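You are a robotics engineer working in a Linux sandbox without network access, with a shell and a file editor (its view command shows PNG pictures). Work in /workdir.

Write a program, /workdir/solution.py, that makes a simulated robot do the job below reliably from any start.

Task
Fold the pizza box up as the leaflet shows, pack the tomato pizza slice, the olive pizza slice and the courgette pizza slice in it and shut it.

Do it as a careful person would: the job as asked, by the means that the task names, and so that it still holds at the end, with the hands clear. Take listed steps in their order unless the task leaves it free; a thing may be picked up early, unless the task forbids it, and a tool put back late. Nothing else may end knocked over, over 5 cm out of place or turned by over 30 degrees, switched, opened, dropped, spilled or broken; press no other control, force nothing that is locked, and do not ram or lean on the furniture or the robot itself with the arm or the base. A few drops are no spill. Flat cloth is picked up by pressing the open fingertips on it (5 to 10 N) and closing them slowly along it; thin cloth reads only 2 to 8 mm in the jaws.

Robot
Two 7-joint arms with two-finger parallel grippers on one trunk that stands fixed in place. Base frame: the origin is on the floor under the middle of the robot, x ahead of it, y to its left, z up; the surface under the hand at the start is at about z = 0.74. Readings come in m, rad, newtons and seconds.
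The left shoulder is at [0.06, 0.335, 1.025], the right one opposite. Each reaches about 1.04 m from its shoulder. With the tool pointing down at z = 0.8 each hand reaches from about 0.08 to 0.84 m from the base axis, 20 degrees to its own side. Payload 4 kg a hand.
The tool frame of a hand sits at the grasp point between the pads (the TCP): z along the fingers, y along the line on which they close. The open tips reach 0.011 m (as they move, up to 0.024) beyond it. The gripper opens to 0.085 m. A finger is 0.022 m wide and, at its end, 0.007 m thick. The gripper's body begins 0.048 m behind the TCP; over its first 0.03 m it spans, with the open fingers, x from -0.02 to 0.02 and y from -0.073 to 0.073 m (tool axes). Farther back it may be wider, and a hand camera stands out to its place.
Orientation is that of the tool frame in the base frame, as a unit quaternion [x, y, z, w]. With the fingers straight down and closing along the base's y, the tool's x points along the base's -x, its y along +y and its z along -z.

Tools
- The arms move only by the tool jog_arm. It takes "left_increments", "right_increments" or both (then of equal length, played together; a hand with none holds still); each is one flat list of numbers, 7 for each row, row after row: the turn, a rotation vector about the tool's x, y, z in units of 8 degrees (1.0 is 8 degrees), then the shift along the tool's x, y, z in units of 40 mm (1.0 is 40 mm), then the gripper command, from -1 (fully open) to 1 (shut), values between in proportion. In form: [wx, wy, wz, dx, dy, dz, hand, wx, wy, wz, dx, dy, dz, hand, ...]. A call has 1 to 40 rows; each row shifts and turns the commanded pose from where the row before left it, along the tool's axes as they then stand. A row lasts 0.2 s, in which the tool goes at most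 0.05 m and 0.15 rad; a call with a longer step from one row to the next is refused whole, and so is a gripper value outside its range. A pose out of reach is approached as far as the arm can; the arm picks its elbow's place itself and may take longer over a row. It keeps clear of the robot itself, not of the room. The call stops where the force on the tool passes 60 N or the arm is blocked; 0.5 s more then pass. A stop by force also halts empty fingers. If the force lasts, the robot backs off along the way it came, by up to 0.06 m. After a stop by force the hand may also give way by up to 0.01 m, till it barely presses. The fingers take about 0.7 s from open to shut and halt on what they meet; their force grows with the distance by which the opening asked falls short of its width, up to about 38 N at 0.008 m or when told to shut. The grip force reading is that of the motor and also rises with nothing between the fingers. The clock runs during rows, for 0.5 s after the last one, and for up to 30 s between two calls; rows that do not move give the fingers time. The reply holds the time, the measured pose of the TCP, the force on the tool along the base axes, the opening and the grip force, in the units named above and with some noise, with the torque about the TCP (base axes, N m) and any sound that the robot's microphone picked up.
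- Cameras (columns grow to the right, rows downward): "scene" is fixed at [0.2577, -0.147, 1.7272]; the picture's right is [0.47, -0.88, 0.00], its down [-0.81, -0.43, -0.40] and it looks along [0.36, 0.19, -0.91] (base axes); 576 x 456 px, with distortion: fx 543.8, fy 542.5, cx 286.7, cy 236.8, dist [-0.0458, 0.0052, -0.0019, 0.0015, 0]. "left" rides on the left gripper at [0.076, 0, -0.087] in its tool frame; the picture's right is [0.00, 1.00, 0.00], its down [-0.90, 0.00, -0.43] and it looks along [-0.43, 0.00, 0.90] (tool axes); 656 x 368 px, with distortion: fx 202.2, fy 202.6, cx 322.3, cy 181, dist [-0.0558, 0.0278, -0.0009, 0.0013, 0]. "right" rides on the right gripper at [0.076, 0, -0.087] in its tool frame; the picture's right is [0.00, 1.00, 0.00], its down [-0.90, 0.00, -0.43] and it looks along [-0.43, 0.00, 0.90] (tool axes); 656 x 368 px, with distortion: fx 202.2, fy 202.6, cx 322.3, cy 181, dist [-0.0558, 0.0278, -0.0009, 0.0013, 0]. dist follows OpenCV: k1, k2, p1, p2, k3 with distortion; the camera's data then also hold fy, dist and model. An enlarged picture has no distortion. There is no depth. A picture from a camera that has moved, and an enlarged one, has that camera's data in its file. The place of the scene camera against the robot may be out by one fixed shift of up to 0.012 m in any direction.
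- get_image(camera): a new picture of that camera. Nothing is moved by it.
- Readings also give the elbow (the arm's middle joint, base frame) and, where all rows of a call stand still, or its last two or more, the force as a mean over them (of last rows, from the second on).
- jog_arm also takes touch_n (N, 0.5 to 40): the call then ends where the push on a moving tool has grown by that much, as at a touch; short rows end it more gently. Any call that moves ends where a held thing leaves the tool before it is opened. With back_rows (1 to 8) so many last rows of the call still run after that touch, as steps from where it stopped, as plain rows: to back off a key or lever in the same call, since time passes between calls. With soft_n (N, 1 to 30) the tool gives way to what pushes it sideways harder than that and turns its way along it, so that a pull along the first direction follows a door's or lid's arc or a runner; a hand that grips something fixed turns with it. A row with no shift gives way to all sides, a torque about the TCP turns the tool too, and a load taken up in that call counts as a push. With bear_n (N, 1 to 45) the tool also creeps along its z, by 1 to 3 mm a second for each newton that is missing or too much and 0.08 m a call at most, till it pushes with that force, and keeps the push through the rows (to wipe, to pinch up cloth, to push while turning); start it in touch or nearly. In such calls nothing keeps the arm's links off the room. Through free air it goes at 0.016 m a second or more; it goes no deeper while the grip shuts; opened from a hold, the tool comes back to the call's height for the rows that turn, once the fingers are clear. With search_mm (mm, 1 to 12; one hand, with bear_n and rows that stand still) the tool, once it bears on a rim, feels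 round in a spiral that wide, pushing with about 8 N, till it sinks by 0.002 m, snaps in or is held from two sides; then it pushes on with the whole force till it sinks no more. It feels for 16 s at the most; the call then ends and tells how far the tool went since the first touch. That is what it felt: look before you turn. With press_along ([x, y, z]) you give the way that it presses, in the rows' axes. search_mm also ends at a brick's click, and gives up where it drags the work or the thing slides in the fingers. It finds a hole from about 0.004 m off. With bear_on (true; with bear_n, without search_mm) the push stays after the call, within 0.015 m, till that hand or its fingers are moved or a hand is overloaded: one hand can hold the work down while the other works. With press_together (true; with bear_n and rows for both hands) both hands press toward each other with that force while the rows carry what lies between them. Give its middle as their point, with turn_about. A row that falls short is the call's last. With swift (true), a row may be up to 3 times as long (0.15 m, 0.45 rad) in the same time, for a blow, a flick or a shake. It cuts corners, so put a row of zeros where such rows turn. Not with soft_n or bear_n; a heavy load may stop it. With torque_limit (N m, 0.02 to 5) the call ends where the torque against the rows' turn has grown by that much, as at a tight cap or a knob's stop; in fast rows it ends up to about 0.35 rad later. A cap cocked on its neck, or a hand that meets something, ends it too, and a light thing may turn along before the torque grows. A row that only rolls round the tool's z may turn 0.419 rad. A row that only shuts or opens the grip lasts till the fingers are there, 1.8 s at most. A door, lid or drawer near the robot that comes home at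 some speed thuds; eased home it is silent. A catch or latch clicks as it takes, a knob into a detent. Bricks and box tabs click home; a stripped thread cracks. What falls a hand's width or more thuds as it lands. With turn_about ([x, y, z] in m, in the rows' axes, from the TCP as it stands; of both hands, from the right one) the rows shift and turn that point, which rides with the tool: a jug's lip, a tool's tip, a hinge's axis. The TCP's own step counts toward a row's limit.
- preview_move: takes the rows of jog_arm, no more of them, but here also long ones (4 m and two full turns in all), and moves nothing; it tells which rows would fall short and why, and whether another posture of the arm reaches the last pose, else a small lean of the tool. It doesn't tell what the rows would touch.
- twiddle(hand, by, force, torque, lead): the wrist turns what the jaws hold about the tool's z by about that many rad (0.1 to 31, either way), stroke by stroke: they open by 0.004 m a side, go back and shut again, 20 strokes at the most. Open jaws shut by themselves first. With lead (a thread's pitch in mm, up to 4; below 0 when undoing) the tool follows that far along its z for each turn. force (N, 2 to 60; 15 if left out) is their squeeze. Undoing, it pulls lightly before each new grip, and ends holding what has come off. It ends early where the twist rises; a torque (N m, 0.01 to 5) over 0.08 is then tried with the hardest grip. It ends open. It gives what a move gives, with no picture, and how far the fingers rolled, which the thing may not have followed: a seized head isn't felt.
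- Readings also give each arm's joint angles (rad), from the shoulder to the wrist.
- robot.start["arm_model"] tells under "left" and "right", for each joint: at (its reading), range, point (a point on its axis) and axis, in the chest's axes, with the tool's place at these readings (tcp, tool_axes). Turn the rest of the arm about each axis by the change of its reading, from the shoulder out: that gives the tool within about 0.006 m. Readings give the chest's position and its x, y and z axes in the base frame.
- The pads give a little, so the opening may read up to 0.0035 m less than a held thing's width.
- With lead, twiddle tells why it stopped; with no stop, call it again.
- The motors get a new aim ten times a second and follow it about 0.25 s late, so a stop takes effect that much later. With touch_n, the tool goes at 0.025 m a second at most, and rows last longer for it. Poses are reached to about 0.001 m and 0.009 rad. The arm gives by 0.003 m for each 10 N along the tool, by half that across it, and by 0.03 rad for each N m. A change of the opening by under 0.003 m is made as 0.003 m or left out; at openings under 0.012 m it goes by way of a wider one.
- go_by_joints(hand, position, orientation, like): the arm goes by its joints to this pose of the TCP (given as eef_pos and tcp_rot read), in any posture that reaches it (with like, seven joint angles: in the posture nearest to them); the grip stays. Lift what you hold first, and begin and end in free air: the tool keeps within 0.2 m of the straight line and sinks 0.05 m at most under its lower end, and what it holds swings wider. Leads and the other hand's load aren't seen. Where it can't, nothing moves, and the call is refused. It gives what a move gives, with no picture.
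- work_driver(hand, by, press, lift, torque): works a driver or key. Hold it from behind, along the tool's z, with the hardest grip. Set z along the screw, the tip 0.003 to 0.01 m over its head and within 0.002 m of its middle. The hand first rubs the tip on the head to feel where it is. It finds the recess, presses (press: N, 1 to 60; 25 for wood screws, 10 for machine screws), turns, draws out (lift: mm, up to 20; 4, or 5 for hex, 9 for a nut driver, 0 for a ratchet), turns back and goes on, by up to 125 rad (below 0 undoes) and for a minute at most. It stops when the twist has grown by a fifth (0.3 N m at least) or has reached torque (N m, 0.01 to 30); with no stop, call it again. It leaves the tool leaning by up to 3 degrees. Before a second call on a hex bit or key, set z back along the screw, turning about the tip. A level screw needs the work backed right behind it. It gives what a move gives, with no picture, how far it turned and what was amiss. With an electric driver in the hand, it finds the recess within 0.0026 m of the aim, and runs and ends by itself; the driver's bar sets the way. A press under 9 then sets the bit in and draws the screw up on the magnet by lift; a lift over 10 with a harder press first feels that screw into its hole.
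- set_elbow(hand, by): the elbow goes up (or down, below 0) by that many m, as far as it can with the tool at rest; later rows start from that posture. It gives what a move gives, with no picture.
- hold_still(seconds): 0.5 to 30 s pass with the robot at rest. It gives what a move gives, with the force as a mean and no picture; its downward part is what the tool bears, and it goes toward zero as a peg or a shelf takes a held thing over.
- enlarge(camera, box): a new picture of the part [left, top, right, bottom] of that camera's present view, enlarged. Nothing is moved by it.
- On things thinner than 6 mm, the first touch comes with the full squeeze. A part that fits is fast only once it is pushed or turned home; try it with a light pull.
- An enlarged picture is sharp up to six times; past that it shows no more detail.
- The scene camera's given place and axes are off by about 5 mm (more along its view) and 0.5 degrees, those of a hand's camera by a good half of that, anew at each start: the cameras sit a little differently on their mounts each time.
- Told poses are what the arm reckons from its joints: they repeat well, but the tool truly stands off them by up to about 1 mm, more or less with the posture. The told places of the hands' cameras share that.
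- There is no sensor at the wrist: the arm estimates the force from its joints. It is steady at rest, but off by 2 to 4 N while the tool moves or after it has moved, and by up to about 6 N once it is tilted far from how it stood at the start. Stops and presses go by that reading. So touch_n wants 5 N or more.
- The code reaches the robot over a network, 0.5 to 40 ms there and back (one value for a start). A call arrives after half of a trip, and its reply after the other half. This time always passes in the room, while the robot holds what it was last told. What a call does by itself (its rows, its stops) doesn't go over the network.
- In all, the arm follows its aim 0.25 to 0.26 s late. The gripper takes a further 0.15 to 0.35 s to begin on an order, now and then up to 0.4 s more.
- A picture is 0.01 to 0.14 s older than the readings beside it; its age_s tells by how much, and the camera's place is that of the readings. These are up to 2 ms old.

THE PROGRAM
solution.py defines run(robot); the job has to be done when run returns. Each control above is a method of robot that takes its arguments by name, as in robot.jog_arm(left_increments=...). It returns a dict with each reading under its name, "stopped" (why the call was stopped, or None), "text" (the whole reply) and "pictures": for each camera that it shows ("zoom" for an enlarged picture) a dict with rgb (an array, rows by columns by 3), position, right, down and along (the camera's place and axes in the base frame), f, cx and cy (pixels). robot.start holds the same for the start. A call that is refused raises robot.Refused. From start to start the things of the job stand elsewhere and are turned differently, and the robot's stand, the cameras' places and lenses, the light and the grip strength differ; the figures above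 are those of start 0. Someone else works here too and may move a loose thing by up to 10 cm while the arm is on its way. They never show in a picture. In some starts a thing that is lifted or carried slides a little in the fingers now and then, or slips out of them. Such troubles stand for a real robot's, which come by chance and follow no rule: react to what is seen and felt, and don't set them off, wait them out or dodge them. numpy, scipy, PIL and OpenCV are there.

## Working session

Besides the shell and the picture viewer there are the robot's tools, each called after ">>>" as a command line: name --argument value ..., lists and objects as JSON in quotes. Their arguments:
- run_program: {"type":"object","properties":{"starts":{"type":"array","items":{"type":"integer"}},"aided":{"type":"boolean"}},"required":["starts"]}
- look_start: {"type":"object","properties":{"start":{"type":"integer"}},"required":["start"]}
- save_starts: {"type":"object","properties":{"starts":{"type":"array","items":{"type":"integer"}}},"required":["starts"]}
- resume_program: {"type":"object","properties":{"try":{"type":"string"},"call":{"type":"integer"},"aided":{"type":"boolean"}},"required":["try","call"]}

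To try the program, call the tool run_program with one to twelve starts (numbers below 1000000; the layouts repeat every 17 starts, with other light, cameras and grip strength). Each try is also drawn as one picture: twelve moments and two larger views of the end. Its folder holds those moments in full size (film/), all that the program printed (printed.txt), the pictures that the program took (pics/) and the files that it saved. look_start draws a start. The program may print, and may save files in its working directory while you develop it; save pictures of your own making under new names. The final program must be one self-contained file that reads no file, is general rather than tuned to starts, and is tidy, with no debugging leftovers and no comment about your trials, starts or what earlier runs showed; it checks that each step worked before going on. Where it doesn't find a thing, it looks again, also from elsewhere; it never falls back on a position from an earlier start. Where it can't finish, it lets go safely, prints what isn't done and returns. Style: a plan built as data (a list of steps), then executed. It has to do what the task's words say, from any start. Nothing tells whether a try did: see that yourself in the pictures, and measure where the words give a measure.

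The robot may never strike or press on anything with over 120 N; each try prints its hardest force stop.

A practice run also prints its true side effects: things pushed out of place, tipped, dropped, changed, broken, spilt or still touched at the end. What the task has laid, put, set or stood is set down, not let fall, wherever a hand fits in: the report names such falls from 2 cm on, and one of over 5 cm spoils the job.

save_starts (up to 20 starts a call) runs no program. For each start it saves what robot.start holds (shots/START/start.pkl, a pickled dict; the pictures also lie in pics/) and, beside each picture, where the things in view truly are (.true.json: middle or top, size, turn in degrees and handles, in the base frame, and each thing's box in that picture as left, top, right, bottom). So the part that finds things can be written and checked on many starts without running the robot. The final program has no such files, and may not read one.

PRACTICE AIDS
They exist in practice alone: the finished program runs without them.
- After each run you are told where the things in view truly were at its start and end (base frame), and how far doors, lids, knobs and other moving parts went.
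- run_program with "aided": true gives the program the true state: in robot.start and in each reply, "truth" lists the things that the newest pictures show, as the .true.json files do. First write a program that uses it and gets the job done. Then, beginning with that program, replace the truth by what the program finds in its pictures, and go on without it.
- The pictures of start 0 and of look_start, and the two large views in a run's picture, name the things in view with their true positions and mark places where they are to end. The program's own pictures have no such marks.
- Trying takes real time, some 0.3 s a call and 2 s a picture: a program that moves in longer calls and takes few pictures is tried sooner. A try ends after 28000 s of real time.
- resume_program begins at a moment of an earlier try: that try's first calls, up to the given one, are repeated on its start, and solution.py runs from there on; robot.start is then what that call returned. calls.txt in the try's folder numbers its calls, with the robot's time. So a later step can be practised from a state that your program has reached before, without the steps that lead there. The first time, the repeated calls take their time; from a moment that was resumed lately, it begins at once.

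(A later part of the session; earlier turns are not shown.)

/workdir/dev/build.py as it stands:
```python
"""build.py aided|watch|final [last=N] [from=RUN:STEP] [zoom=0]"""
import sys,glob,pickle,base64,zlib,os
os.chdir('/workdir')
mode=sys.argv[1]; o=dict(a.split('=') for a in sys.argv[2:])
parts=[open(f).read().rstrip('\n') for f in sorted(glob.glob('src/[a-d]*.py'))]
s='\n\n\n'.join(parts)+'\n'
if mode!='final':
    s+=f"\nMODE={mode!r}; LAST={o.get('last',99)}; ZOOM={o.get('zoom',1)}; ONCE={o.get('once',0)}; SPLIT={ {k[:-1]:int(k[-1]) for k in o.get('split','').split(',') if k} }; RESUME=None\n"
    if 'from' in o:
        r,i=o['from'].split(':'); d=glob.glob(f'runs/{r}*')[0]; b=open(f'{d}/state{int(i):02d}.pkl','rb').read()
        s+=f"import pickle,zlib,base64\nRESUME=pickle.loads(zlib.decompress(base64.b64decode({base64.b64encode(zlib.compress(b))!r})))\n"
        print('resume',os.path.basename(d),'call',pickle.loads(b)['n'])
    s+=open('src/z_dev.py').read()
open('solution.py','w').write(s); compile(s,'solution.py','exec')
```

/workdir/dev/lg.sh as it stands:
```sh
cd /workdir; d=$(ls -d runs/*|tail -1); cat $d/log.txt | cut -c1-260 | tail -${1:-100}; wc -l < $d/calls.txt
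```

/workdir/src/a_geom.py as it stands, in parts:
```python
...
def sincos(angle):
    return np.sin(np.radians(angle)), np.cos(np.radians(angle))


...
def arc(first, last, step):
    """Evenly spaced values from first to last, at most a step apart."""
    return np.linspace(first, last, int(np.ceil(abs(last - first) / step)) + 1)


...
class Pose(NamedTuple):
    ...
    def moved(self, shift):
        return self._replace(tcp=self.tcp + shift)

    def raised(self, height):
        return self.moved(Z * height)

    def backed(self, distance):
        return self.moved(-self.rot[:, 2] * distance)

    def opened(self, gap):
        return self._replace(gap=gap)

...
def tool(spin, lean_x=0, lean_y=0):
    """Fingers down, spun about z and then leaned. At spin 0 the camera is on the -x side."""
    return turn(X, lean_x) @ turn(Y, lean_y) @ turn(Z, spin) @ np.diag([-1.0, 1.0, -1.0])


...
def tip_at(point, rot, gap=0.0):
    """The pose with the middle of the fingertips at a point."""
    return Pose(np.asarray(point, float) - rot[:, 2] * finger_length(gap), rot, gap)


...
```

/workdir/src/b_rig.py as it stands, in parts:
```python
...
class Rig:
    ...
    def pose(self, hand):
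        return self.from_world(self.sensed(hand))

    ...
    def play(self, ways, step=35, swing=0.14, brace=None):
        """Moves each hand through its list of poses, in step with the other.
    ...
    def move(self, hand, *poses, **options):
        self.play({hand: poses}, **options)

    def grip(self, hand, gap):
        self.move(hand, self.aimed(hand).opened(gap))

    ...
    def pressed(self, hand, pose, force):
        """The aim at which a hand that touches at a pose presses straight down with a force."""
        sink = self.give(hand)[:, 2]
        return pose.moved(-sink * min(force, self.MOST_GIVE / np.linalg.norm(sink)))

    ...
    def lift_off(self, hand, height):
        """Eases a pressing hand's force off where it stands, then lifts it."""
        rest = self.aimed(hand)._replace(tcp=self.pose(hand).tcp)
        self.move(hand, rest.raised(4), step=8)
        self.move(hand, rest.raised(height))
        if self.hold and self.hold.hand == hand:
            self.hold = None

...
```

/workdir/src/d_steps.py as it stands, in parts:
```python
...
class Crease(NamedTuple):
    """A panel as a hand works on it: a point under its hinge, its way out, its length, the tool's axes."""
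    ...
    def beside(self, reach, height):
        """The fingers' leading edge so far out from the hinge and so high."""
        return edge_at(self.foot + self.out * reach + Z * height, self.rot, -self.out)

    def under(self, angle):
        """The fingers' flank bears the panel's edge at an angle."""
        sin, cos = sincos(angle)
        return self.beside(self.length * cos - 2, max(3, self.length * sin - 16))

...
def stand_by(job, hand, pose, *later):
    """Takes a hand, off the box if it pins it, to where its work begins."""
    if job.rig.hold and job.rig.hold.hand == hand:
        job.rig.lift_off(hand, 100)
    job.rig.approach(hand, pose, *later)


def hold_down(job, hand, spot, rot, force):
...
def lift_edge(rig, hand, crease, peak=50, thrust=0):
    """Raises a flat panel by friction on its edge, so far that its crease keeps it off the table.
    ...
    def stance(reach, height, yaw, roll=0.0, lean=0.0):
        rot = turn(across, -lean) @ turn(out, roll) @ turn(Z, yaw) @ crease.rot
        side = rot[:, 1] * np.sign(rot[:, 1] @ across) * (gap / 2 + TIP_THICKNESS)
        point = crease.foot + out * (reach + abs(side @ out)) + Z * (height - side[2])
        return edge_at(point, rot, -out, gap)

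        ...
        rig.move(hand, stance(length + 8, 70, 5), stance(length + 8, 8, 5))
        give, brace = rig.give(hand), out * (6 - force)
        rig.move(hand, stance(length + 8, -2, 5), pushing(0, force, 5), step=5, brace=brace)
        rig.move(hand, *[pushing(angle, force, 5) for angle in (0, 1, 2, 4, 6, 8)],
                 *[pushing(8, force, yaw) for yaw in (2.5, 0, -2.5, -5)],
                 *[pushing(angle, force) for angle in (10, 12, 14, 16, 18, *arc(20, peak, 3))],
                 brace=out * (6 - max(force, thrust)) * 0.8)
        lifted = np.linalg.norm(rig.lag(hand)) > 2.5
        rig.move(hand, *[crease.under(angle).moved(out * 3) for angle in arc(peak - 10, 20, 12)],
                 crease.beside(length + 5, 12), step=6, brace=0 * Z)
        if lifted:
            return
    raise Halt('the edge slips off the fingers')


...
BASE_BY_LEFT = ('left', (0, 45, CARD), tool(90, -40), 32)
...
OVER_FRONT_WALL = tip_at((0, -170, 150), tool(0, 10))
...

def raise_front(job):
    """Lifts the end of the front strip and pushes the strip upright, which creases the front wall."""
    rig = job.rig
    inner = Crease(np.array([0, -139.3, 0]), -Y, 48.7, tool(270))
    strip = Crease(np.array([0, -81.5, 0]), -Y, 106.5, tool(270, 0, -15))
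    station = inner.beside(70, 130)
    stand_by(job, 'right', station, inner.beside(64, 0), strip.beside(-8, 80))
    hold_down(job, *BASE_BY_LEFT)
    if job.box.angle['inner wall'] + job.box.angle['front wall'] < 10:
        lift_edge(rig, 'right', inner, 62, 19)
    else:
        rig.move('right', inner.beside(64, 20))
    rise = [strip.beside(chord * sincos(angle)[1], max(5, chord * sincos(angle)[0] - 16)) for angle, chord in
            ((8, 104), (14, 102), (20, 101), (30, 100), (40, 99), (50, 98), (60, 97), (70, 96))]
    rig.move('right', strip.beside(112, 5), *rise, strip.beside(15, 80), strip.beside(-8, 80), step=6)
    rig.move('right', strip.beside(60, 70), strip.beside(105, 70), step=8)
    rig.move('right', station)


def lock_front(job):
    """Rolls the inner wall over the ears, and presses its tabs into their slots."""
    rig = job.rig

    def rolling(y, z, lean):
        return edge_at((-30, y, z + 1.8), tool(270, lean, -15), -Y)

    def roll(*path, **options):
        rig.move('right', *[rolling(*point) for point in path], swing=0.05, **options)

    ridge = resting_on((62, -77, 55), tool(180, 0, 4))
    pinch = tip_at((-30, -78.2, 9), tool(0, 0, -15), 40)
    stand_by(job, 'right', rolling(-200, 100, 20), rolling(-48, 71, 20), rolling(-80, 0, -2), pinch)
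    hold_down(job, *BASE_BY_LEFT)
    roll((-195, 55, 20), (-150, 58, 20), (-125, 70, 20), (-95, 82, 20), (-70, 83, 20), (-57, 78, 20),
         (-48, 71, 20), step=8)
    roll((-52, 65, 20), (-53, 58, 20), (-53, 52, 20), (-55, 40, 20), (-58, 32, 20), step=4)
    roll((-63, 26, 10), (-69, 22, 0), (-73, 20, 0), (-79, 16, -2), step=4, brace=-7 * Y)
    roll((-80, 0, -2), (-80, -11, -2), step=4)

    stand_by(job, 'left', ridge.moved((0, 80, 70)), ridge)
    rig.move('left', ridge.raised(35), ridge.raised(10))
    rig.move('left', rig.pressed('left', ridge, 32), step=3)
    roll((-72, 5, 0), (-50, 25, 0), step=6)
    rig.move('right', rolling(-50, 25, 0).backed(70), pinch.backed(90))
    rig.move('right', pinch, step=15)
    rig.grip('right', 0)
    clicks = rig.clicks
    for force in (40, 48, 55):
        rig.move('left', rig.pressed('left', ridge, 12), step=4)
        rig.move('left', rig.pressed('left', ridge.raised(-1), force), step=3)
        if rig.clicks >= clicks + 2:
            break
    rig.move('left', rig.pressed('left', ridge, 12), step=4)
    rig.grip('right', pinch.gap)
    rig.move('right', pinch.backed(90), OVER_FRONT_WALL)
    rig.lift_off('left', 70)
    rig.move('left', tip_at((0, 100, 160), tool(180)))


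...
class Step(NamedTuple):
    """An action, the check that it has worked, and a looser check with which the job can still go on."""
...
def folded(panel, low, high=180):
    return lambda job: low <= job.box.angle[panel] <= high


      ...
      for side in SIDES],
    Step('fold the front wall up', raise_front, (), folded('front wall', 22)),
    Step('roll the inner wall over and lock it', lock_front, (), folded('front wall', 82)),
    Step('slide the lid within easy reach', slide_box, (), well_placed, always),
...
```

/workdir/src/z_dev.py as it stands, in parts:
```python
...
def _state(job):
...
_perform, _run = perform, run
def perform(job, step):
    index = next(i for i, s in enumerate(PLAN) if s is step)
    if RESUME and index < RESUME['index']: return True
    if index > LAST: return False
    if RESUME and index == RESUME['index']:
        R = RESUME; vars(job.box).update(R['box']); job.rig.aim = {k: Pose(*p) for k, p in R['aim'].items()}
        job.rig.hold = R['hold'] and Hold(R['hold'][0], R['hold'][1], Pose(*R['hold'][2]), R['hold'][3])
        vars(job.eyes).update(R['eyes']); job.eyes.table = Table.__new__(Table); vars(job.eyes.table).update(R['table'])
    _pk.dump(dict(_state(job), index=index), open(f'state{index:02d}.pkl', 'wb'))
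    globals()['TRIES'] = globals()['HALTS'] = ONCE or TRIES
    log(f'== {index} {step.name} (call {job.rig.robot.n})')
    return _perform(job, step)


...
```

>>> resume_program --try "051_start0" --call 143 --aided true

```text
start 0: the program ran to its end; ended at 279 s after 28 calls; force stops 0; side effects: none; picture: runs/052_start0/film.png
truly, at the start (base frame, m): pizza box middle [0.581, 0.099, 0.741], turned -11.0 degrees; tomato pizza slice middle [0.662, -0.339, 0.762], turned -7.0 degrees; pizza box inside top [0.581, 0.101, 0.743], turned -11.0 degrees; olive pizza slice middle [0.676, -0.262, 0.762], turned -13.0 degrees; courgette pizza slice middle [0.69, -0.185, 0.762], turned -13.0 degrees; pizza box left side middle [0.466, 0.122, 0.741], turned to 0.0 degrees (shut 90.0, open 0.0); pizza box left back ear middle [0.487, 0.227, 0.741], turned to 0.0 degrees (shut 90.0, open 0.0); pizza box back wall middle [0.602, 0.204, 0.741], turned to -0.0 degrees (shut 90.0, open 0.0); pizza board middle [0.676, -0.262, 0.746], turned -10.0 degrees; pizza box left front ear middle [0.445, 0.016, 0.741], turned to -0.0 degrees (shut 90.0, open 0.0); pizza box front wall middle [0.56, -0.006, 0.741], turned to -0.0 degrees (shut 90.0, open 0.0); pizza box left lid wing middle [0.517, 0.328, 0.741], turned to 0.0 degrees (shut 90.0, open 0.0); pizza box inner wall middle [0.549, -0.062, 0.741], turned to -0.0 degrees (shut 90.0, open 0.0); pizza box lid middle [0.621, 0.304, 0.741], turned to 0.0 degrees (shut 90.0, open 0.0); pizza box right side middle [0.696, 0.076, 0.741], turned to 0.0 degrees (shut 90.0, open 0.0); pizza box wall top middle [0.554, -0.034, 0.741], turned to -0.0 degrees (shut 90.0, open 0.0)
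truly, at the end (base frame, m): pizza box middle [0.527, 0.129, 0.742], turned 1.0 degrees; tomato pizza slice middle [0.662, -0.339, 0.762], turned -7.0 degrees; pizza box inside top [0.527, 0.13, 0.743], turned 1.0 degrees; olive pizza slice middle [0.676, -0.262, 0.762], turned -13.0 degrees; courgette pizza slice middle [0.69, -0.185, 0.762], turned -13.0 degrees; pizza box inner wall middle [0.53, -0.013, 0.793], turned to 34.8 degrees (shut 90.0, open 0.0); pizza box back wall middle [0.525, 0.236, 0.742], turned to 0.0 degrees (shut 90.0, open 0.0); pizza box right back ear middle [0.588, 0.209, 0.767], turned to 88.5 degrees (shut 90.0, open 0.0); pizza box left back ear middle [0.463, 0.206, 0.766], turned to 90.1 degrees (shut 90.0, open 0.0); pizza box lid middle [0.523, 0.338, 0.742], turned to -0.0 degrees (shut 90.0, open 0.0); pizza box wall top middle [0.529, 0.0, 0.769], turned to 1.4 degrees (shut 90.0, open 0.0); pizza box right lid wing middle [0.629, 0.343, 0.742], turned to 0.1 degrees (shut 90.0, open 0.0); pizza box left lid wing middle [0.416, 0.339, 0.742], turned to 0.1 degrees (shut 90.0, open 0.0); pizza box front wall middle [0.529, 0.025, 0.754], turned to 29.6 degrees (shut 90.0, open 0.0); pizza box right side middle [0.618, 0.13, 0.767], turned to 90.2 degrees (shut 90.0, open 0.0); pizza box left side middle [0.436, 0.127, 0.767], turned to 91.0 degrees (shut 90.0, open 0.0)
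truly, parts that move: pizza box left side turns from 90 (shut) to 0 (open) degrees: 0 at the start, 0 to 158.9 on the way, 91 at the end; pizza box left back ear turns from 90 (shut) to 0 (open) degrees: 0 at the start, -72.2 to 172 on the way, 90.1 at the end; pizza box back wall turns from 90 (shut) to 0 (open) degrees: -0 at the start, -0 to -0 on the way, 0 at the end; pizza box left front ear turns from 90 (shut) to 0 (open) degrees: -0 at the start, -72.2 to 168.1 on the way, 87 at the end; pizza box front wall turns from 90 (shut) to 0 (open) degrees: -0 at the start, -0 to 66.2 on the way, 29.6 at the end; pizza box left lid wing turns from 90 (shut) to 0 (open) degrees: 0 at the start, 0 to 0.1 on the way, 0.1 at the end; pizza box inner wall turns from 90 (shut) to 0 (open) degrees: -0 at the start, -0 to 67.6 on the way, 34.8 at the end; pizza box lid turns from 90 (shut) to 0 (open) degrees: 0 at the start, 0 to 0 on the way, -0 at the end
Not done: roll the inner wall over and lock it; slide the lid within easy reach; fold the near wing up; fold the far wing up; fold the flap up; lift the lid off the table; fold the back wall up; pack the tomato slice; pack the olive slice; make room for the third slice; pack the courgette slice; shut the lid
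```

```bash
cd /workdir; sh dev/lg.sh
```

```text
== 10 fold the front wall up (call 143)
144 238s raise_fro:841 go_b R | ns=92 nfe=87 nbe=90 fs=92 ffe=86 fbe=88 @=529,125,1 tom=662,-339,762,-7,0 oli=676,-262,762,-13,0 cou=690,-185,762,-13,0
145 239s hold_down:651 L | 
146 241s hold_down:651 L | 
147 241s hold_down:651 go_b L | 
150 243s hold_down:653 L | 
151 244s hold_down:653 L e3,0,14 F-1,3,30 | 
154 246s lift_edge:680 R | 
155 248s lift_edge:682 L e4,4,14 F-1,6,30 R e2,-8,4 F1,-12,9 | 
156 250s lift_edge:683 L e5,7,14 F-1,12,31 R e-0,-9,-2 F1,-12,1 | fw=2 wt=1 iw=1
157 252s lift_edge:683 L e5,7,14 F-1,12,32 R e0,-9,-1 F1,-11,1 | wt=2 iw=2
158 253s lift_edge:683 L e5,7,14 F-1,12,31 R e1,-15,-2 F1,-20,2 | fw=0 wt=7 iw=7
159 255s lift_edge:683 L e6,7,14 F-1,12,31 R e1,-15,1 F-0,-21,6 | wt=13 iw=14
160 257s lift_edge:683 L e6,7,14 F-1,12,31 R e2,-14,5 F0,-21,12 | wt=12 iw=30
161 258s lift_edge:683 L e6,7,14 F-1,12,31 R e1,-4,6 F0,-8,11 o30.7/0.7 | wt=6 iw=68
162 262s lift_edge:688 L e3,0,14 F-2,3,32 R | fw=1 wt=1 iw=32
163 264s raise_fro:849 R | fw=0
164 267s raise_fro:849 R | fw=11 wt=7 iw=51
165 269s raise_fro:849 R e0,0,1 F-0,-5,1 | fw=36 wt=11 iw=64 ns=91 nfe=88 fs=91 ffe=87
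166 272s raise_fro:849 R e0,1,1 F1,-3,4 | fw=66 iw=65 nfe=89 fs=90 ffe=88
167 275s raise_fro:850 R | fw=30 wt=1 iw=35 nfe=87 ffe=86
168 276s raise_fro:851 R | 
!! Not done: roll the inner wall over and lock it; slide the lid within easy reach; fold the near wing up; fold the far wing up; fold the flap up; lift the lid off the table; fold the back wall up; pack the tomato slice; pack the olive slice; make room for the
171 279s run:1172 L | @=527,129,1
cpu 1
171
```

```bash
cd /workdir; python3 - <<'E'
s=open('src/d_steps.py').read()
a=s.index('def raise_front(job):'); b=s.index('def lock_front(job):')
s=s[:a]+'''def crease_inner_wall(job):
    """Breaks in the inner wall's crease, so that it and not its close neighbour gives when the wall is rolled."""
    inner = Crease(np.array([0, -139.3, 0]), -Y, 48.7, tool(270))
    station = inner.beside(70, 130)
    stand_by(job, 'right', station, inner.beside(58, 0), inner.beside(20, 40)._replace(rot=tool(270, -20)))
    hold_down(job, *BASE_BY_LEFT)
    lift_edge(job.rig, 'right', inner, 62, 19)
    job.rig.move('right', inner.beside(70, 50), station)


'''+s[b:]
s=s.replace('''    roll((-195, 55, 20), (-150, 58, 20), (-125, 70, 20), (-95, 82, 20), (-70, 83, 20), (-57, 78, 20),
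         (-48, 71, 20), step=8)
    roll((-52, 65, 20), (-53, 58, 20), (-53, 52, 20), (-55, 40, 20), (-58, 32, 20), step=4)
''','''    roll((-220, 40, 20), (-215, 6, 20), step=20)
    roll((-182, 6, 20), *[(-102 - 70 * sincos(angle)[1], 70 * sincos(angle)[0] - 7, 20) for angle in arc(18, 108, 15)],
         step=6)
    roll((-65, 62, 20), (-52, 61, 20), (-50, 52, 20), (-52, 40, 20), (-57, 32, 20), step=4)
''')
s=s.replace("rolling(-200, 100, 20), rolling(-48, 71, 20)","rolling(-215, 110, 20), rolling(-48, 71, 20)")
s=s.replace('''    Step('fold the front wall up', raise_front, (), folded('front wall', 22)),
    Step('roll the inner wall over and lock it',''','''    Step('crease the inner wall', crease_inner_wall, (), folded('inner wall', 24)),
    Step('fold the front wall up, roll the inner wall over and lock it',''')
open('src/d_steps.py','w').write(s)
E
python3 dev/build.py aided from=051:10 last=11 once=1 split=roll2 zoom=0
```

```text
resume 051_start0 call 143
```

>>> resume_program --try "051_start0" --call 143 --aided true

```text
start 0: the program ran to its end; ended at 333 s after 52 calls; force stops 0; side effects: none; picture: runs/053_start0/film.png
truly, at the start (base frame, m): pizza box middle [0.581, 0.099, 0.741], turned -11.0 degrees; tomato pizza slice middle [0.662, -0.339, 0.762], turned -7.0 degrees; pizza box inside top [0.581, 0.101, 0.743], turned -11.0 degrees; olive pizza slice middle [0.676, -0.262, 0.762], turned -13.0 degrees; courgette pizza slice middle [0.69, -0.185, 0.762], turned -13.0 degrees; pizza box left side middle [0.466, 0.122, 0.741], turned to 0.0 degrees (shut 90.0, open 0.0); pizza box left back ear middle [0.487, 0.227, 0.741], turned to 0.0 degrees (shut 90.0, open 0.0); pizza box back wall middle [0.602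, 0.204, 0.741], turned to -0.0 degrees (shut 90.0, open 0.0); pizza board middle [0.676, -0.262, 0.746], turned -10.0 degrees; pizza box left front ear middle [0.445, 0.016, 0.741], turned to -0.0 degrees (shut 90.0, open 0.0); pizza box front wall middle [0.56, -0.006, 0.741], turned to -0.0 degrees (shut 90.0, open 0.0); pizza box left lid wing middle [0.517, 0.328, 0.741], turned to 0.0 degrees (shut 90.0, open 0.0); pizza box inner wall middle [0.549, -0.062, 0.741], turned to -0.0 degrees (shut 90.0, open 0.0); pizza box lid middle [0.621, 0.304, 0.741], turned to 0.0 degrees (shut 90.0, open 0.0); pizza box right side middle [0.696, 0.076, 0.741], turned to 0.0 degrees (shut 90.0, open 0.0); pizza box wall top middle [0.554, -0.034, 0.741], turned to -0.0 degrees (shut 90.0, open 0.0)
truly, at the end (base frame, m): pizza box middle [0.531, 0.125, 0.742], turned 1.0 degrees; tomato pizza slice middle [0.662, -0.339, 0.762], turned -7.0 degrees; pizza box inside top [0.531, 0.127, 0.743], turned 1.0 degrees; olive pizza slice middle [0.676, -0.262, 0.762], turned -13.0 degrees; courgette pizza slice middle [0.69, -0.185, 0.762], turned -13.0 degrees; pizza box wall top middle [0.532, 0.013, 0.785], turned to 40.6 degrees (shut 90.0, open 0.0); pizza box inner wall middle [0.532, 0.038, 0.793], turned to 77.2 degrees (shut 90.0, open 0.0); pizza box left back ear middle [0.467, 0.203, 0.767], turned to 90.0 degrees (shut 90.0, open 0.0); pizza box front wall middle [0.532, 0.028, 0.762], turned to 52.2 degrees (shut 90.0, open 0.0); pizza box right back ear middle [0.593, 0.205, 0.767], turned to 88.5 degrees (shut 90.0, open 0.0); pizza box back wall middle [0.53, 0.232, 0.741], turned to -0.0 degrees (shut 90.0, open 0.0); pizza box left front ear middle [0.47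, 0.045, 0.767], turned to 88.0 degrees (shut 90.0, open 0.0); pizza box right front ear middle [0.594, 0.047, 0.767], turned to 88.0 degrees (shut 90.0, open 0.0); pizza box left side middle [0.44, 0.124, 0.767], turned to 90.9 degrees (shut 90.0, open 0.0); pizza box right side middle [0.622, 0.126, 0.767], turned to 90.8 degrees (shut 90.0, open 0.0); pizza box lid middle [0.528, 0.334, 0.741], turned to 0.0 degrees (shut 90.0, open 0.0)
truly, parts that move: pizza box left side turns from 90 (shut) to 0 (open) degrees: 0 at the start, 0 to 91.9 on the way, 90.9 at the end; pizza box left back ear turns from 90 (shut) to 0 (open) degrees: 0 at the start, 0 to 90.1 on the way, 90 at the end; pizza box back wall turns from 90 (shut) to 0 (open) degrees: -0 at the start, -0.1 to -0 on the way, -0 at the end; pizza box left front ear turns from 90 (shut) to 0 (open) degrees: -0 at the start, -0 to 90.3 on the way, 88 at the end; pizza box front wall turns from 90 (shut) to 0 (open) degrees: -0 at the start, -0 to 90.7 on the way, 52.2 at the end; pizza box left lid wing turns from 90 (shut) to 0 (open) degrees: 0 at the start, 0 to 0 on the way, 0 at the end; pizza box inner wall turns from 90 (shut) to 0 (open) degrees: -0 at the start, -0 to 140.1 on the way, 77.2 at the end; pizza box lid turns from 90 (shut) to 0 (open) degrees: 0 at the start, 0 to 0.1 on the way, 0 at the end
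Not done: fold the front wall up, roll the inner wall over and lock it; slide the lid within easy reach; fold the near wing up; fold the far wing up; fold the flap up; lift the lid off the table; fold the back wall up; pack the tomato slice; pack the olive slice; make room for the third slice; pack the courgette slice; shut the lid
```

```bash
cd /workdir; sh dev/lg.sh
```

```text
== 10 crease the inner wall (call 143)
144 238s crease_in:839 go_b R | ns=92 nfe=87 nbe=90 fs=92 ffe=86 fbe=88 @=529,125,1 tom=662,-339,762,-7,0 oli=676,-262,762,-13,0 cou=690,-185,762,-13,0
145 239s hold_down:651 L | 
146 241s hold_down:651 L | 
147 241s hold_down:651 go_b L | 
150 243s hold_down:653 L | 
151 244s hold_down:653 L e3,-0,14 F-1,1,29 | 
154 246s lift_edge:680 R | 
155 248s lift_edge:682 L e4,3,14 F-1,7,30 R e2,-8,4 F1,-12,9 | 
156 255s lift_edge:683 L e6,7,14 F-3,13,34 R e1,-3,6 F1,-7,10 o30.3/0.7 | wt=7 iw=67
157 258s lift_edge:688 L e3,-0,14 F-3,5,32 R | fw=1 wt=1 iw=32
158 261s crease_in:842 R | 
== 11 fold the front wall up, roll the inner wall over and lock it (call 160)
161 263s lock_fron:857 go_b R | 
162 265s lock_fron:859 R | 
163 268s lock_fron:860 R | fw=7 wt=7 iw=53
164 270s lock_fron:860 R e-0,-1,-0 F1,-4,0 | fw=36 iw=47 ns=91 fs=91 ffe=87
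165 272s lock_fron:860 R e0,0,0 F-0,-4,3 | fw=68 wt=6 iw=45 nfe=89 fs=90 ffe=88 @=530,125,1
166 275s lock_fron:860 R e0,-1,1 F-0,-5,5 | fw=90 wt=11 iw=55 nfe=90 ffe=90
167 277s lock_fron:862 R e1,-0,1 F1,-4,5 | wt=14 iw=68
168 279s lock_fron:862 R e0,2,2 F1,1,8 | wt=13 iw=106
169 281s lock_fron:862 R e-0,2,2 F-0,1,6 | fw=86 wt=11 iw=123 nfe=89 ffe=89
170 283s lock_fron:863 L e2,-5,14 F-2,-4,31 R e-1,7,3 F1,8,5 | fw=91 wt=12 iw=140 nfe=90 ffe=90
171 284s lock_fron:863 L e2,-6,14 F-1,-4,31 R e-1,13,6 F2,15,7 | wt=24 iw=136 @=530,124,1
172 287s lock_fron:864 R e-1,9,12 F-2,6,21 | wt=50 iw=124 fs=91
173 288s lock_fron:866 L e1,-0,-2 F1,-0,-0 | wt=51
174 290s lock_fron:866 L | 
175 298s lock_fron:866 go_b L | 
176 299s lock_fron:867 L | 
177 303s lock_fron:868 L e4,-5,23 F-2,0,33 | fw=90 wt=70 iw=106
178 305s lock_fron:869 R | @=529,123,2
179 308s lock_fron:870 R | 
180 310s lock_fron:871 R | 
181 312s lock_fron:872 R e0,-0,0 F1,-2,4 o9.2/38.0 | wt=71 iw=109 @=531,125,1
182 314s lock_fron:875 L e1,-3,8 F-1,0,13 | wt=72
183 316s lock_fron:876 L e6,-5,27 F-2,1,37 | iw=108
184 317s lock_fron:875 L e2,-3,8 F-2,-0,13 | wt=73
185 320s lock_fron:876 L e6,-5,27 F-3,1,37 | wt=74 iw=107
186 321s lock_fron:875 L e2,-2,8 F-2,-0,12 | iw=106
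187 323s lock_fron:876 L e6,-5,26 F-2,0,36 | wt=75 iw=105
188 325s lock_fron:879 L e2,-3,8 F-1,-0,12 | 
189 326s lock_fron:880 R | iw=104
190 329s lock_fron:881 R | 
191 330s lock_fron:882 L | wt=70 iw=109
192 331s lock_fron:882 L | fw=52 wt=41 iw=77 nfe=88 ffe=88
193 333s lock_fron:883 L | 
!! Not done: fold the front wall up, roll the inner wall over and lock it; slide the lid within easy reach; fold the near wing up; fold the far wing up; fold the flap up; lift the lid off the table; fold the back wall up; pack the tomato slice; pack the olive 
cpu 1
195
```

```bash
cd /workdir; python3 - <<'E'
s=open('src/d_steps.py').read()
s=s.replace("pinch = tip_at((-30, -78.2, 9), tool(0, 0, -15), 40)","pinch = tip_at((-30, -78.2, 14), tool(0, 0, -15), 0)")
a=s.index("    rig.move('right', rolling(-50, 25, 0).backed(70), pinch.backed(90))"); b=s.index("    rig.lift_off('left', 70)")
s=s[:a]+'''    rig.move('right', rolling(-50, 25, 0).backed(70), pinch.opened(40).backed(80))
    rig.move('right', pinch.opened(40), step=15)
    clicks = rig.clicks
    for _ in range(3):
        rig.grip('right', 0)
        rig.move('left', rig.pressed('left', ridge, 12), step=4)
        rig.play({'left': [rig.pressed('left', ridge.raised(-1), 40)], 'right': [pinch]}, step=4)
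        rig.move('right', rig.pressed('right', pinch.raised(-8), 35), step=3)
        rig.move('right', rig.pose('right').opened(0), step=6)
        rig.move('right', rig.pose('right').opened(40))
        rig.move('right', pinch.opened(40))
        if rig.clicks >= clicks + 2:
            break
    rig.move('right', pinch.opened(40).backed(90), OVER_FRONT_WALL)
'''+s[b:]
open('src/d_steps.py','w').write(s)
s=open('src/z_dev.py').read()
s=s.replace("    return _perform(job, step)\n","""    ok = _perform(job, step)
    _pk.dump(dict(_state(job), index=index + ok), open(f'state{index + 1 if ok else 99:02d}.pkl', 'wb'))
    return ok
""")
open('src/z_dev.py','w').write(s)
E
python3 dev/build.py aided from=053:11 once=1
```

```text
resume 053_start0 call 160
```

>>> resume_program --try "053_start0" --call 160 --aided true

```text
start 0: the program ran to its end; ended at 386 s after 60 calls; force stops 0; side effects: none; picture: runs/054_start0/film.png
truly, at the start (base frame, m): pizza box middle [0.581, 0.099, 0.741], turned -11.0 degrees; tomato pizza slice middle [0.662, -0.339, 0.762], turned -7.0 degrees; pizza box inside top [0.581, 0.101, 0.743], turned -11.0 degrees; olive pizza slice middle [0.676, -0.262, 0.762], turned -13.0 degrees; courgette pizza slice middle [0.69, -0.185, 0.762], turned -13.0 degrees; pizza box left side middle [0.466, 0.122, 0.741], turned to 0.0 degrees (shut 90.0, open 0.0); pizza box left back ear middle [0.487, 0.227, 0.741], turned to 0.0 degrees (shut 90.0, open 0.0); pizza box back wall middle [0.602, 0.204, 0.741], turned to -0.0 degrees (shut 90.0, open 0.0); pizza board middle [0.676, -0.262, 0.746], turned -10.0 degrees; pizza box left front ear middle [0.445, 0.016, 0.741], turned to -0.0 degrees (shut 90.0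, open 0.0); pizza box front wall middle [0.56, -0.006, 0.741], turned to -0.0 degrees (shut 90.0, open 0.0); pizza box left lid wing middle [0.517, 0.328, 0.741], turned to 0.0 degrees (shut 90.0, open 0.0); pizza box inner wall middle [0.549, -0.062, 0.741], turned to -0.0 degrees (shut 90.0, open 0.0); pizza box lid middle [0.621, 0.304, 0.741], turned to 0.0 degrees (shut 90.0, open 0.0); pizza box right side middle [0.696, 0.076, 0.741], turned to 0.0 degrees (shut 90.0, open 0.0); pizza box wall top middle [0.554, -0.034, 0.741], turned to -0.0 degrees (shut 90.0, open 0.0)
truly, at the end (base frame, m): pizza box middle [0.519, 0.123, 0.742], turned 2.0 degrees; tomato pizza slice middle [0.662, -0.339, 0.762], turned -7.0 degrees; pizza box inside top [0.519, 0.125, 0.743], turned 2.0 degrees; olive pizza slice middle [0.676, -0.262, 0.762], turned -13.0 degrees; courgette pizza slice middle [0.69, -0.185, 0.762], turned -13.0 degrees; pizza box left back ear middle [0.454, 0.199, 0.766], turned to 90.0 degrees (shut 90.0, open 0.0); pizza box back wall middle [0.515, 0.23, 0.742], turned to -0.0 degrees (shut 90.0, open 0.0); pizza box right back ear middle [0.579, 0.204, 0.767], turned to 88.5 degrees (shut 90.0, open 0.0); pizza box left lid wing middle [0.406, 0.332, 0.748], turned to 18.0 degrees (shut 90.0, open 0.0); pizza box left side middle [0.428, 0.12, 0.767], turned to 91.1 degrees (shut 90.0, open 0.0); pizza box lid middle [0.512, 0.332, 0.741], turned to 0.0 degrees (shut 90.0, open 0.0); pizza box right side middle [0.61, 0.126, 0.767], turned to 90.8 degrees (shut 90.0, open 0.0); pizza box wall top middle [0.522, 0.044, 0.792], turned to 93.5 degrees (shut 90.0, open 0.0); pizza box inner wall middle [0.522, 0.048, 0.767], turned to 85.7 degrees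 (shut 90.0, open 0.0); pizza box front wall middle [0.522, 0.041, 0.767], turned to 89.5 degrees (shut 90.0, open 0.0); pizza box lid flap middle [0.509, 0.429, 0.742], turned to 0.0 degrees (shut 90.0, open 0.0)
truly, parts that move: pizza box left side turns from 90 (shut) to 0 (open) degrees: 0 at the start, 0 to 91.9 on the way, 91.1 at the end; pizza box left back ear turns from 90 (shut) to 0 (open) degrees: 0 at the start, 0 to 90.1 on the way, 90 at the end; pizza box back wall turns from 90 (shut) to 0 (open) degrees: -0 at the start, -0.3 to -0 on the way, -0 at the end; pizza box left front ear turns from 90 (shut) to 0 (open) degrees: -0 at the start, -0 to 90.3 on the way, 89.6 at the end; pizza box front wall turns from 90 (shut) to 0 (open) degrees: -0 at the start, -0 to 90.7 on the way, 89.5 at the end; pizza box left lid wing turns from 90 (shut) to 0 (open) degrees: 0 at the start, 0 to 49.9 on the way, 18 at the end; pizza box inner wall turns from 90 (shut) to 0 (open) degrees: -0 at the start, -0 to 136 on the way, 85.7 at the end; pizza box lid turns from 90 (shut) to 0 (open) degrees: 0 at the start, 0 to 0.1 on the way, 0 at the end
fold the near wing up: the arm stopped: stopped in row 9 (left hand): the held thing left the tool; the commanded pose is now the measured one
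Not done: fold the near wing up; fold the far wing up; fold the flap up; lift the lid off the table; fold the back wall up; pack the tomato slice; pack the olive slice; make room for the third slice; pack the courgette slice; shut the lid
```

```bash
cd /workdir; sh dev/lg.sh 200
```

```text
== 11 fold the front wall up, roll the inner wall over and lock it (call 160)
161 263s lock_fron:857 go_b R | fw=1 wt=1 iw=32 ns=92 nfe=87 nbe=90 fs=92 ffe=86 fbe=88 @=529,125,1 tom=662,-339,762,-7,0 oli=676,-262,762,-13,0 cou=690,-185,762,-13,0
162 265s lock_fron:859 R | 
163 272s lock_fron:860 R e-0,-1,1 F-0,-5,4 | fw=90 wt=11 iw=55 ns=91 nfe=90 fs=90 ffe=90 @=530,125,1
164 277s lock_fron:862 R e0,2,1 F0,1,6 | fw=86 wt=12 iw=123 nfe=89 ffe=89
165 280s lock_fron:863 L e2,-6,14 F-1,-4,31 R e-1,13,6 F2,15,7 | fw=91 wt=24 iw=136 nfe=90 ffe=90 @=530,124,1
166 282s lock_fron:864 R e-1,9,13 F-2,6,21 | wt=50 iw=124 fs=91
167 284s lock_fron:866 L | 
168 285s lock_fron:866 L | wt=51
169 293s lock_fron:866 go_b L | 
170 295s lock_fron:867 L | 
171 298s lock_fron:868 L e5,-4,24 F-5,1,34 | fw=90 wt=59 iw=116
172 300s lock_fron:869 R | wt=70 iw=106 @=529,123,2
173 304s lock_fron:870 R | 
174 306s lock_fron:871 R | 
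175 307s lock_fron:874 R o9.2/37.8 | wt=71 iw=109 @=531,125,1
176 309s lock_fron:875 L e2,-2,9 F-2,0,13 | 
177 311s lock_fron:876 L e6,-4,27 F-6,2,38 R o9.2/38.0 | 
178 314s lock_fron:877 R e6,5,29 F0,-1,45 o9.6/37.3 HEARD click, click | wt=95 iw=86
179 316s lock_fron:878 R e-0,-0,-0 F3,1,3 o9.2/37.7 | @=531,124,1
180 317s lock_fron:879 R | 
181 318s lock_fron:880 R | 
182 320s lock_fron:883 R | 
183 321s lock_fron:884 L | wt=94 @=530,125,1
184 322s lock_fron:884 L | 
185 325s lock_fron:885 L | 
== 12 slide the lid within easy reach (call 188)
189 329s slide_box:745 go_b L | 
190 333s slide_box:745 go_b R | 
194 336s slide_box:748 L R | 
195 337s slide_box:750 L e2,1,4 F2,-1,9 R e2,2,7 F1,2,10 | 
196 341s slide_box:757 L e3,1,4 F3,-1,6 R e5,0,7 F3,-0,8 | @=518,124,1
197 343s slide_box:759 L R | @=517,124,1
== 13 fold the near wing up (call 200)
201 357s fold_wing:899 go_b L | 
202 362s hold_down:651 go_b R | 
206 364s hold_down:653 R | 
207 366s hold_down:653 R e3,3,22 F-2,-1,25 | 
211 369s fold_wing:901 L | 
212 371s lift_edge:680 L | 
213 372s lift_edge:682 L e-5,-0,0 F-9,0,4 R e8,1,23 F4,0,25 | 
214 378s lift_edge:683 L e-5,-0,0 F-9,0,2 R e7,2,23 F4,0,24 | nw=50 @=516,124,1
215 381s lift_edge:688 L e2,-0,-2 F2,-1,-0 R e4,3,23 F-1,0,4 | nw=18 @=519,123,2
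!! fold the near wing up: the arm stopped: stopped in row 9 (left hand): the held thing left the tool; the commanded pose is now the measured one
216 383s run:1163 L | 
217 385s run:1163 R | 
!! Not done: fold the near wing up; fold the far wing up; fold the flap up; lift the lid off the table; fold the back wall up; pack the tomato slice; pack the olive slice; make room for the third slice; pack the courgette slice; shut the lid
cpu 2
220
```

```bash
cd /workdir; python3 - <<'E'
s=open('src/d_steps.py').read()
s=s.replace('''        rig.move(hand, *[crease.under(angle).moved(out * 3) for angle in arc(peak - 10, 20, 12)],
                 crease.beside(length + 5, 12), step=6, brace=0 * Z)
''','''        rig.move(hand, *[stance(length * cos + 2, max(length * sin - 12, 8), -5, 5.6)
                         for sin, cos in map(sincos, arc(peak - 10, 20, 12))],
                 stance(length + 6, 12, -5), crease.beside(length + 8, 12), step=6, brace=0 * Z)
''')
open('src/d_steps.py','w').write(s)
E
python3 dev/build.py aided from=054:13 once=2
```

```text
resume 054_start0 call 200
```

>>> resume_program --try "054_start0" --call 200 --aided true

```text
start 0: the program ran to its end; ended at 569 s after 131 calls; force stops 0; side effects: pizza tomato broken; pizza tomato is still touched; pizza tomato was dropped, not set down; pizza tomato does not stay where it was left; tomato pizza slice was let fall 8 cm into its place; picture: runs/055_start0/film.png
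truly, at the start (base frame, m): pizza box middle [0.581, 0.099, 0.741], turned -11.0 degrees; tomato pizza slice middle [0.662, -0.339, 0.762], turned -7.0 degrees; pizza box inside top [0.581, 0.101, 0.743], turned -11.0 degrees; olive pizza slice middle [0.676, -0.262, 0.762], turned -13.0 degrees; courgette pizza slice middle [0.69, -0.185, 0.762], turned -13.0 degrees; pizza box left side middle [0.466, 0.122, 0.741], turned to 0.0 degrees (shut 90.0, open 0.0); pizza box left back ear middle [0.487, 0.227, 0.741], turned to 0.0 degrees (shut 90.0, open 0.0); pizza box back wall middle [0.602, 0.204, 0.741], turned to -0.0 degrees (shut 90.0, open 0.0); pizza board middle [0.676, -0.262, 0.746], turned -10.0 degrees; pizza box left front ear middle [0.445, 0.016, 0.741], turned to -0.0 degrees (shut 90.0, open 0.0); pizza box front wall middle [0.56, -0.006, 0.741], turned to -0.0 degrees (shut 90.0, open 0.0); pizza box left lid wing middle [0.517, 0.328, 0.741], turned to 0.0 degrees (shut 90.0, open 0.0); pizza box inner wall middle [0.549, -0.062, 0.741], turned to -0.0 degrees (shut 90.0, open 0.0); pizza box lid middle [0.621, 0.304, 0.741], turned to 0.0 degrees (shut 90.0, open 0.0); pizza box right side middle [0.696, 0.076, 0.741], turned to 0.0 degrees (shut 90.0, open 0.0); pizza box wall top middle [0.554, -0.034, 0.741], turned to -0.0 degrees (shut 90.0, open 0.0)
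truly, at the end (base frame, m): pizza box middle [0.518, 0.123, 0.741], turned 1.0 degrees; tomato pizza slice middle [0.639, -0.335, 0.848], turned -7.0 degrees; pizza box inside top [0.518, 0.124, 0.743], turned 1.0 degrees; olive pizza slice middle [0.676, -0.262, 0.762], turned -13.0 degrees; courgette pizza slice middle [0.69, -0.185, 0.762], turned -14.0 degrees; pizza board middle [0.676, -0.262, 0.746], turned -10.0 degrees; pizza box lid flap middle [0.514, 0.306, 0.93], turned to 53.8 degrees (shut 90.0, open 0.0); pizza box lid middle [0.514, 0.278, 0.844], turned to 17.9 degrees (shut 90.0, open 0.0); pizza box left lid wing middle [0.429, 0.261, 0.856], turned to 94.0 degrees (shut 90.0, open 0.0); pizza box right lid wing middle [0.601, 0.264, 0.856], turned to 92.7 degrees (shut 90.0, open 0.0); pizza box back wall middle [0.515, 0.223, 0.759], turned to 43.4 degrees (shut 90.0, open 0.0); pizza box left back ear middle [0.453, 0.2, 0.766], turned to 90.0 degrees (shut 90.0, open 0.0); pizza box right back ear middle [0.578, 0.203, 0.767], turned to 88.7 degrees (shut 90.0, open 0.0); pizza box wall top middle [0.519, 0.044, 0.792], turned to 93.4 degrees (shut 90.0, open 0.0); pizza box front wall middle [0.519, 0.041, 0.767], turned to 89.5 degrees (shut 90.0, open 0.0); pizza box left side middle [0.427, 0.121, 0.767], turned to 91.1 degrees (shut 90.0, open 0.0)
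truly, parts that move: pizza box left side turns from 90 (shut) to 0 (open) degrees: 0 at the start, 0 to 91.9 on the way, 91.1 at the end; pizza box left back ear turns from 90 (shut) to 0 (open) degrees: 0 at the start, 0 to 90.1 on the way, 90 at the end; pizza box back wall turns from 90 (shut) to 0 (open) degrees: -0 at the start, -0.3 to 89.2 on the way, 43.4 at the end; pizza box left front ear turns from 90 (shut) to 0 (open) degrees: -0 at the start, -0 to 90.3 on the way, 89.6 at the end; pizza box front wall turns from 90 (shut) to 0 (open) degrees: -0 at the start, -0 to 90.7 on the way, 89.5 at the end; pizza box left lid wing turns from 90 (shut) to 0 (open) degrees: 0 at the start, 0 to 158.6 on the way, 94 at the end; pizza box inner wall turns from 90 (shut) to 0 (open) degrees: -0 at the start, -0 to 136 on the way, 85.8 at the end; pizza box lid turns from 90 (shut) to 0 (open) degrees: 0 at the start, 0 to 42.5 on the way, 17.9 at the end
pack the tomato slice: the arm stopped: stopped in row 2 (right hand): the held thing left the tool; the commanded pose is now the measured one
pack the tomato slice: the tomato slice is not in the hand
Not done: pack the tomato slice; pack the olive slice; make room for the third slice; pack the courgette slice; shut the lid
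```

```bash
cd /workdir; sh dev/lg.sh 200
```

```text
== 13 fold the near wing up (call 200)
201 357s fold_wing:900 go_b L | fw=90 wt=94 iw=86 ns=91 nfe=90 nbe=90 fs=91 ffe=90 fbe=88 @=517,124,1 tom=662,-339,762,-7,0 oli=676,-262,762,-13,0 cou=690,-185,762,-13,0
202 362s hold_down:651 go_b R | 
206 364s hold_down:653 R | 
207 366s hold_down:653 R e3,4,22 F-1,-1,25 | 
211 369s fold_wing:902 L | 
212 371s lift_edge:680 L | 
213 372s lift_edge:682 L e-5,0,-0 F-9,2,4 R e8,1,23 F4,0,25 | 
214 378s lift_edge:683 L e-5,0,0 F-10,1,4 R e7,2,23 F4,1,24 | nw=51
215 381s lift_edge:688 L R e3,4,22 F-0,-0,25 | nw=16
216 384s fold_over:706 L e-2,0,-1 F-6,2,2 | nw=80 @=518,124,1
217 386s fold_over:707 L | nw=158
218 394s fold_over:713 hold | nw=159
219 397s fold_over:714 L | nw=94
220 398s fold_over:715 L | 
221 401s fold_wing:904 L | 
== 14 fold the far wing up (call 224)
225 410s fold_wing:900 go_b L | 
226 411s hold_down:651 R | @=518,123,1
227 413s hold_down:651 R e-1,1,1 F1,-0,3 | 
228 415s hold_down:651 go_b R | 
232 417s hold_down:653 R | 
233 419s hold_down:653 R e4,4,23 F-1,-3,27 | 
237 421s fold_wing:902 L | 
238 422s lift_edge:680 L | 
239 424s lift_edge:682 L e8,0,9 F9,-0,12 o30.0/0.6 R e-2,6,21 F-6,-1,27 | 
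240 430s lift_edge:683 L e8,0,7 F13,2,4 R e-1,6,22 F-6,-1,27 | fag=48
241 434s lift_edge:688 L R e4,4,23 F-3,-3,28 | fag=16
242 436s fold_over:706 L e2,1,2 F6,-0,1 | fag=81
243 439s fold_over:707 L e0,1,2 F0,-1,3 | fag=157
244 446s fold_over:713 hold | 
245 450s fold_over:714 L | fag=93
246 451s fold_over:715 L | 
247 453s fold_wing:904 L | 
== 15 fold the flap up (call 250)
251 458s fold_flap:910 go_b L | 
252 460s lift_edge:680 L | 
253 462s lift_edge:682 L e2,6,5 F0,9,8 o30.0/1.1 R e6,1,22 F-1,-7,28 | 
254 468s lift_edge:683 L e1,7,3 F1,11,3 R e5,2,22 F-1,-7,28 | flp=48
255 471s lift_edge:688 L R e4,4,23 F-3,-5,28 | flp=15
256 474s fold_over:706 L e0,1,1 F-0,5,0 | flp=83
257 476s fold_over:707 L e-1,2,0 F-1,4,-1 | flp=107
258 478s fold_over:714 L | flp=54
259 479s fold_over:715 L | 
260 480s fold_flap:913 L | 
== 16 lift the lid off the table (call 263)
264 483s lift_lid:942 go_b L | 
265 485s hold_down:651 R e1,1,-0 F-0,1,2 | 
266 487s hold_down:651 R e2,1,-1 F-0,1,3 | 
267 495s hold_down:651 go_b R | @=518,123,2
271 497s hold_down:653 R | @=518,123,1
272 498s hold_down:653 R e3,2,12 F-1,-3,25 | 
276 504s lift_lid:944 L | bw=8 l=42 flp=75
277 507s lift_lid:946 L | wt=93 bw=0 l=15 flp=54
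278 509s lift_lid:947 L | 
== 17 fold the back wall up (call 281)
282 510s raise_bac:953 go_b L | 
283 512s raise_bac:955 L | 
284 516s raise_bac:956 L e0,3,0 F-0,3,2 | bw=7 l=41 flp=71
285 520s raise_bac:958 L | bw=89 l=33 flp=54 fbe=90
286 528s raise_bac:960 hold | l=32
287 531s raise_bac:961 L | bw=44 l=18 fbe=89
288 534s raise_bac:963 L | 
289 535s raise_bac:964 R | bw=43
290 536s raise_bac:964 R | 
291 543s raise_bac:964 go_b R | 
292 545s raise_bac:964 R | 
== 18 pack the tomato slice (call 295)
299 549s pack_slic:990 go_b R | 
303 551s pack_slic:997 R | 
304 552s pack_slic:998 R | 
305 554s pack_slic:999 R | 
306 556s pack_slic:1000 R | tom=663,-339,762,-7,0
!! pack the tomato slice: the arm stopped: stopped in row 2 (right hand): the held thing left the tool; the commanded pose is now the measured one
307 558s run:1164 R o35.5/0.6 | tom=648,-337,849,-7,0
314 559s pack_slic:990 go_b R o35.5/1.5 | tom=649,-337,859,-7,0
315 560s pack_slic:990 R HEARD thud | tom=649,-337,762,-7,0 cou=690,-185,762,-14,0
319 561s pack_slic:990 go_b R | 
323 563s pack_slic:997 R | 
324 564s pack_slic:998 R | 
325 565s pack_slic:999 R | 
326 566s pack_slic:1000 R o35.5/0.8 | 
327 568s pack_slic:1001 R | tom=649,-337,790,-7,0
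!! pack the tomato slice: the tomato slice is not in the hand
328 569s run:1164 R | tom=638,-335,848,-7,0
!! Not done: pack the tomato slice; pack the olive slice; make room for the third slice; pack the courgette slice; shut the lid
cpu 3
331
```

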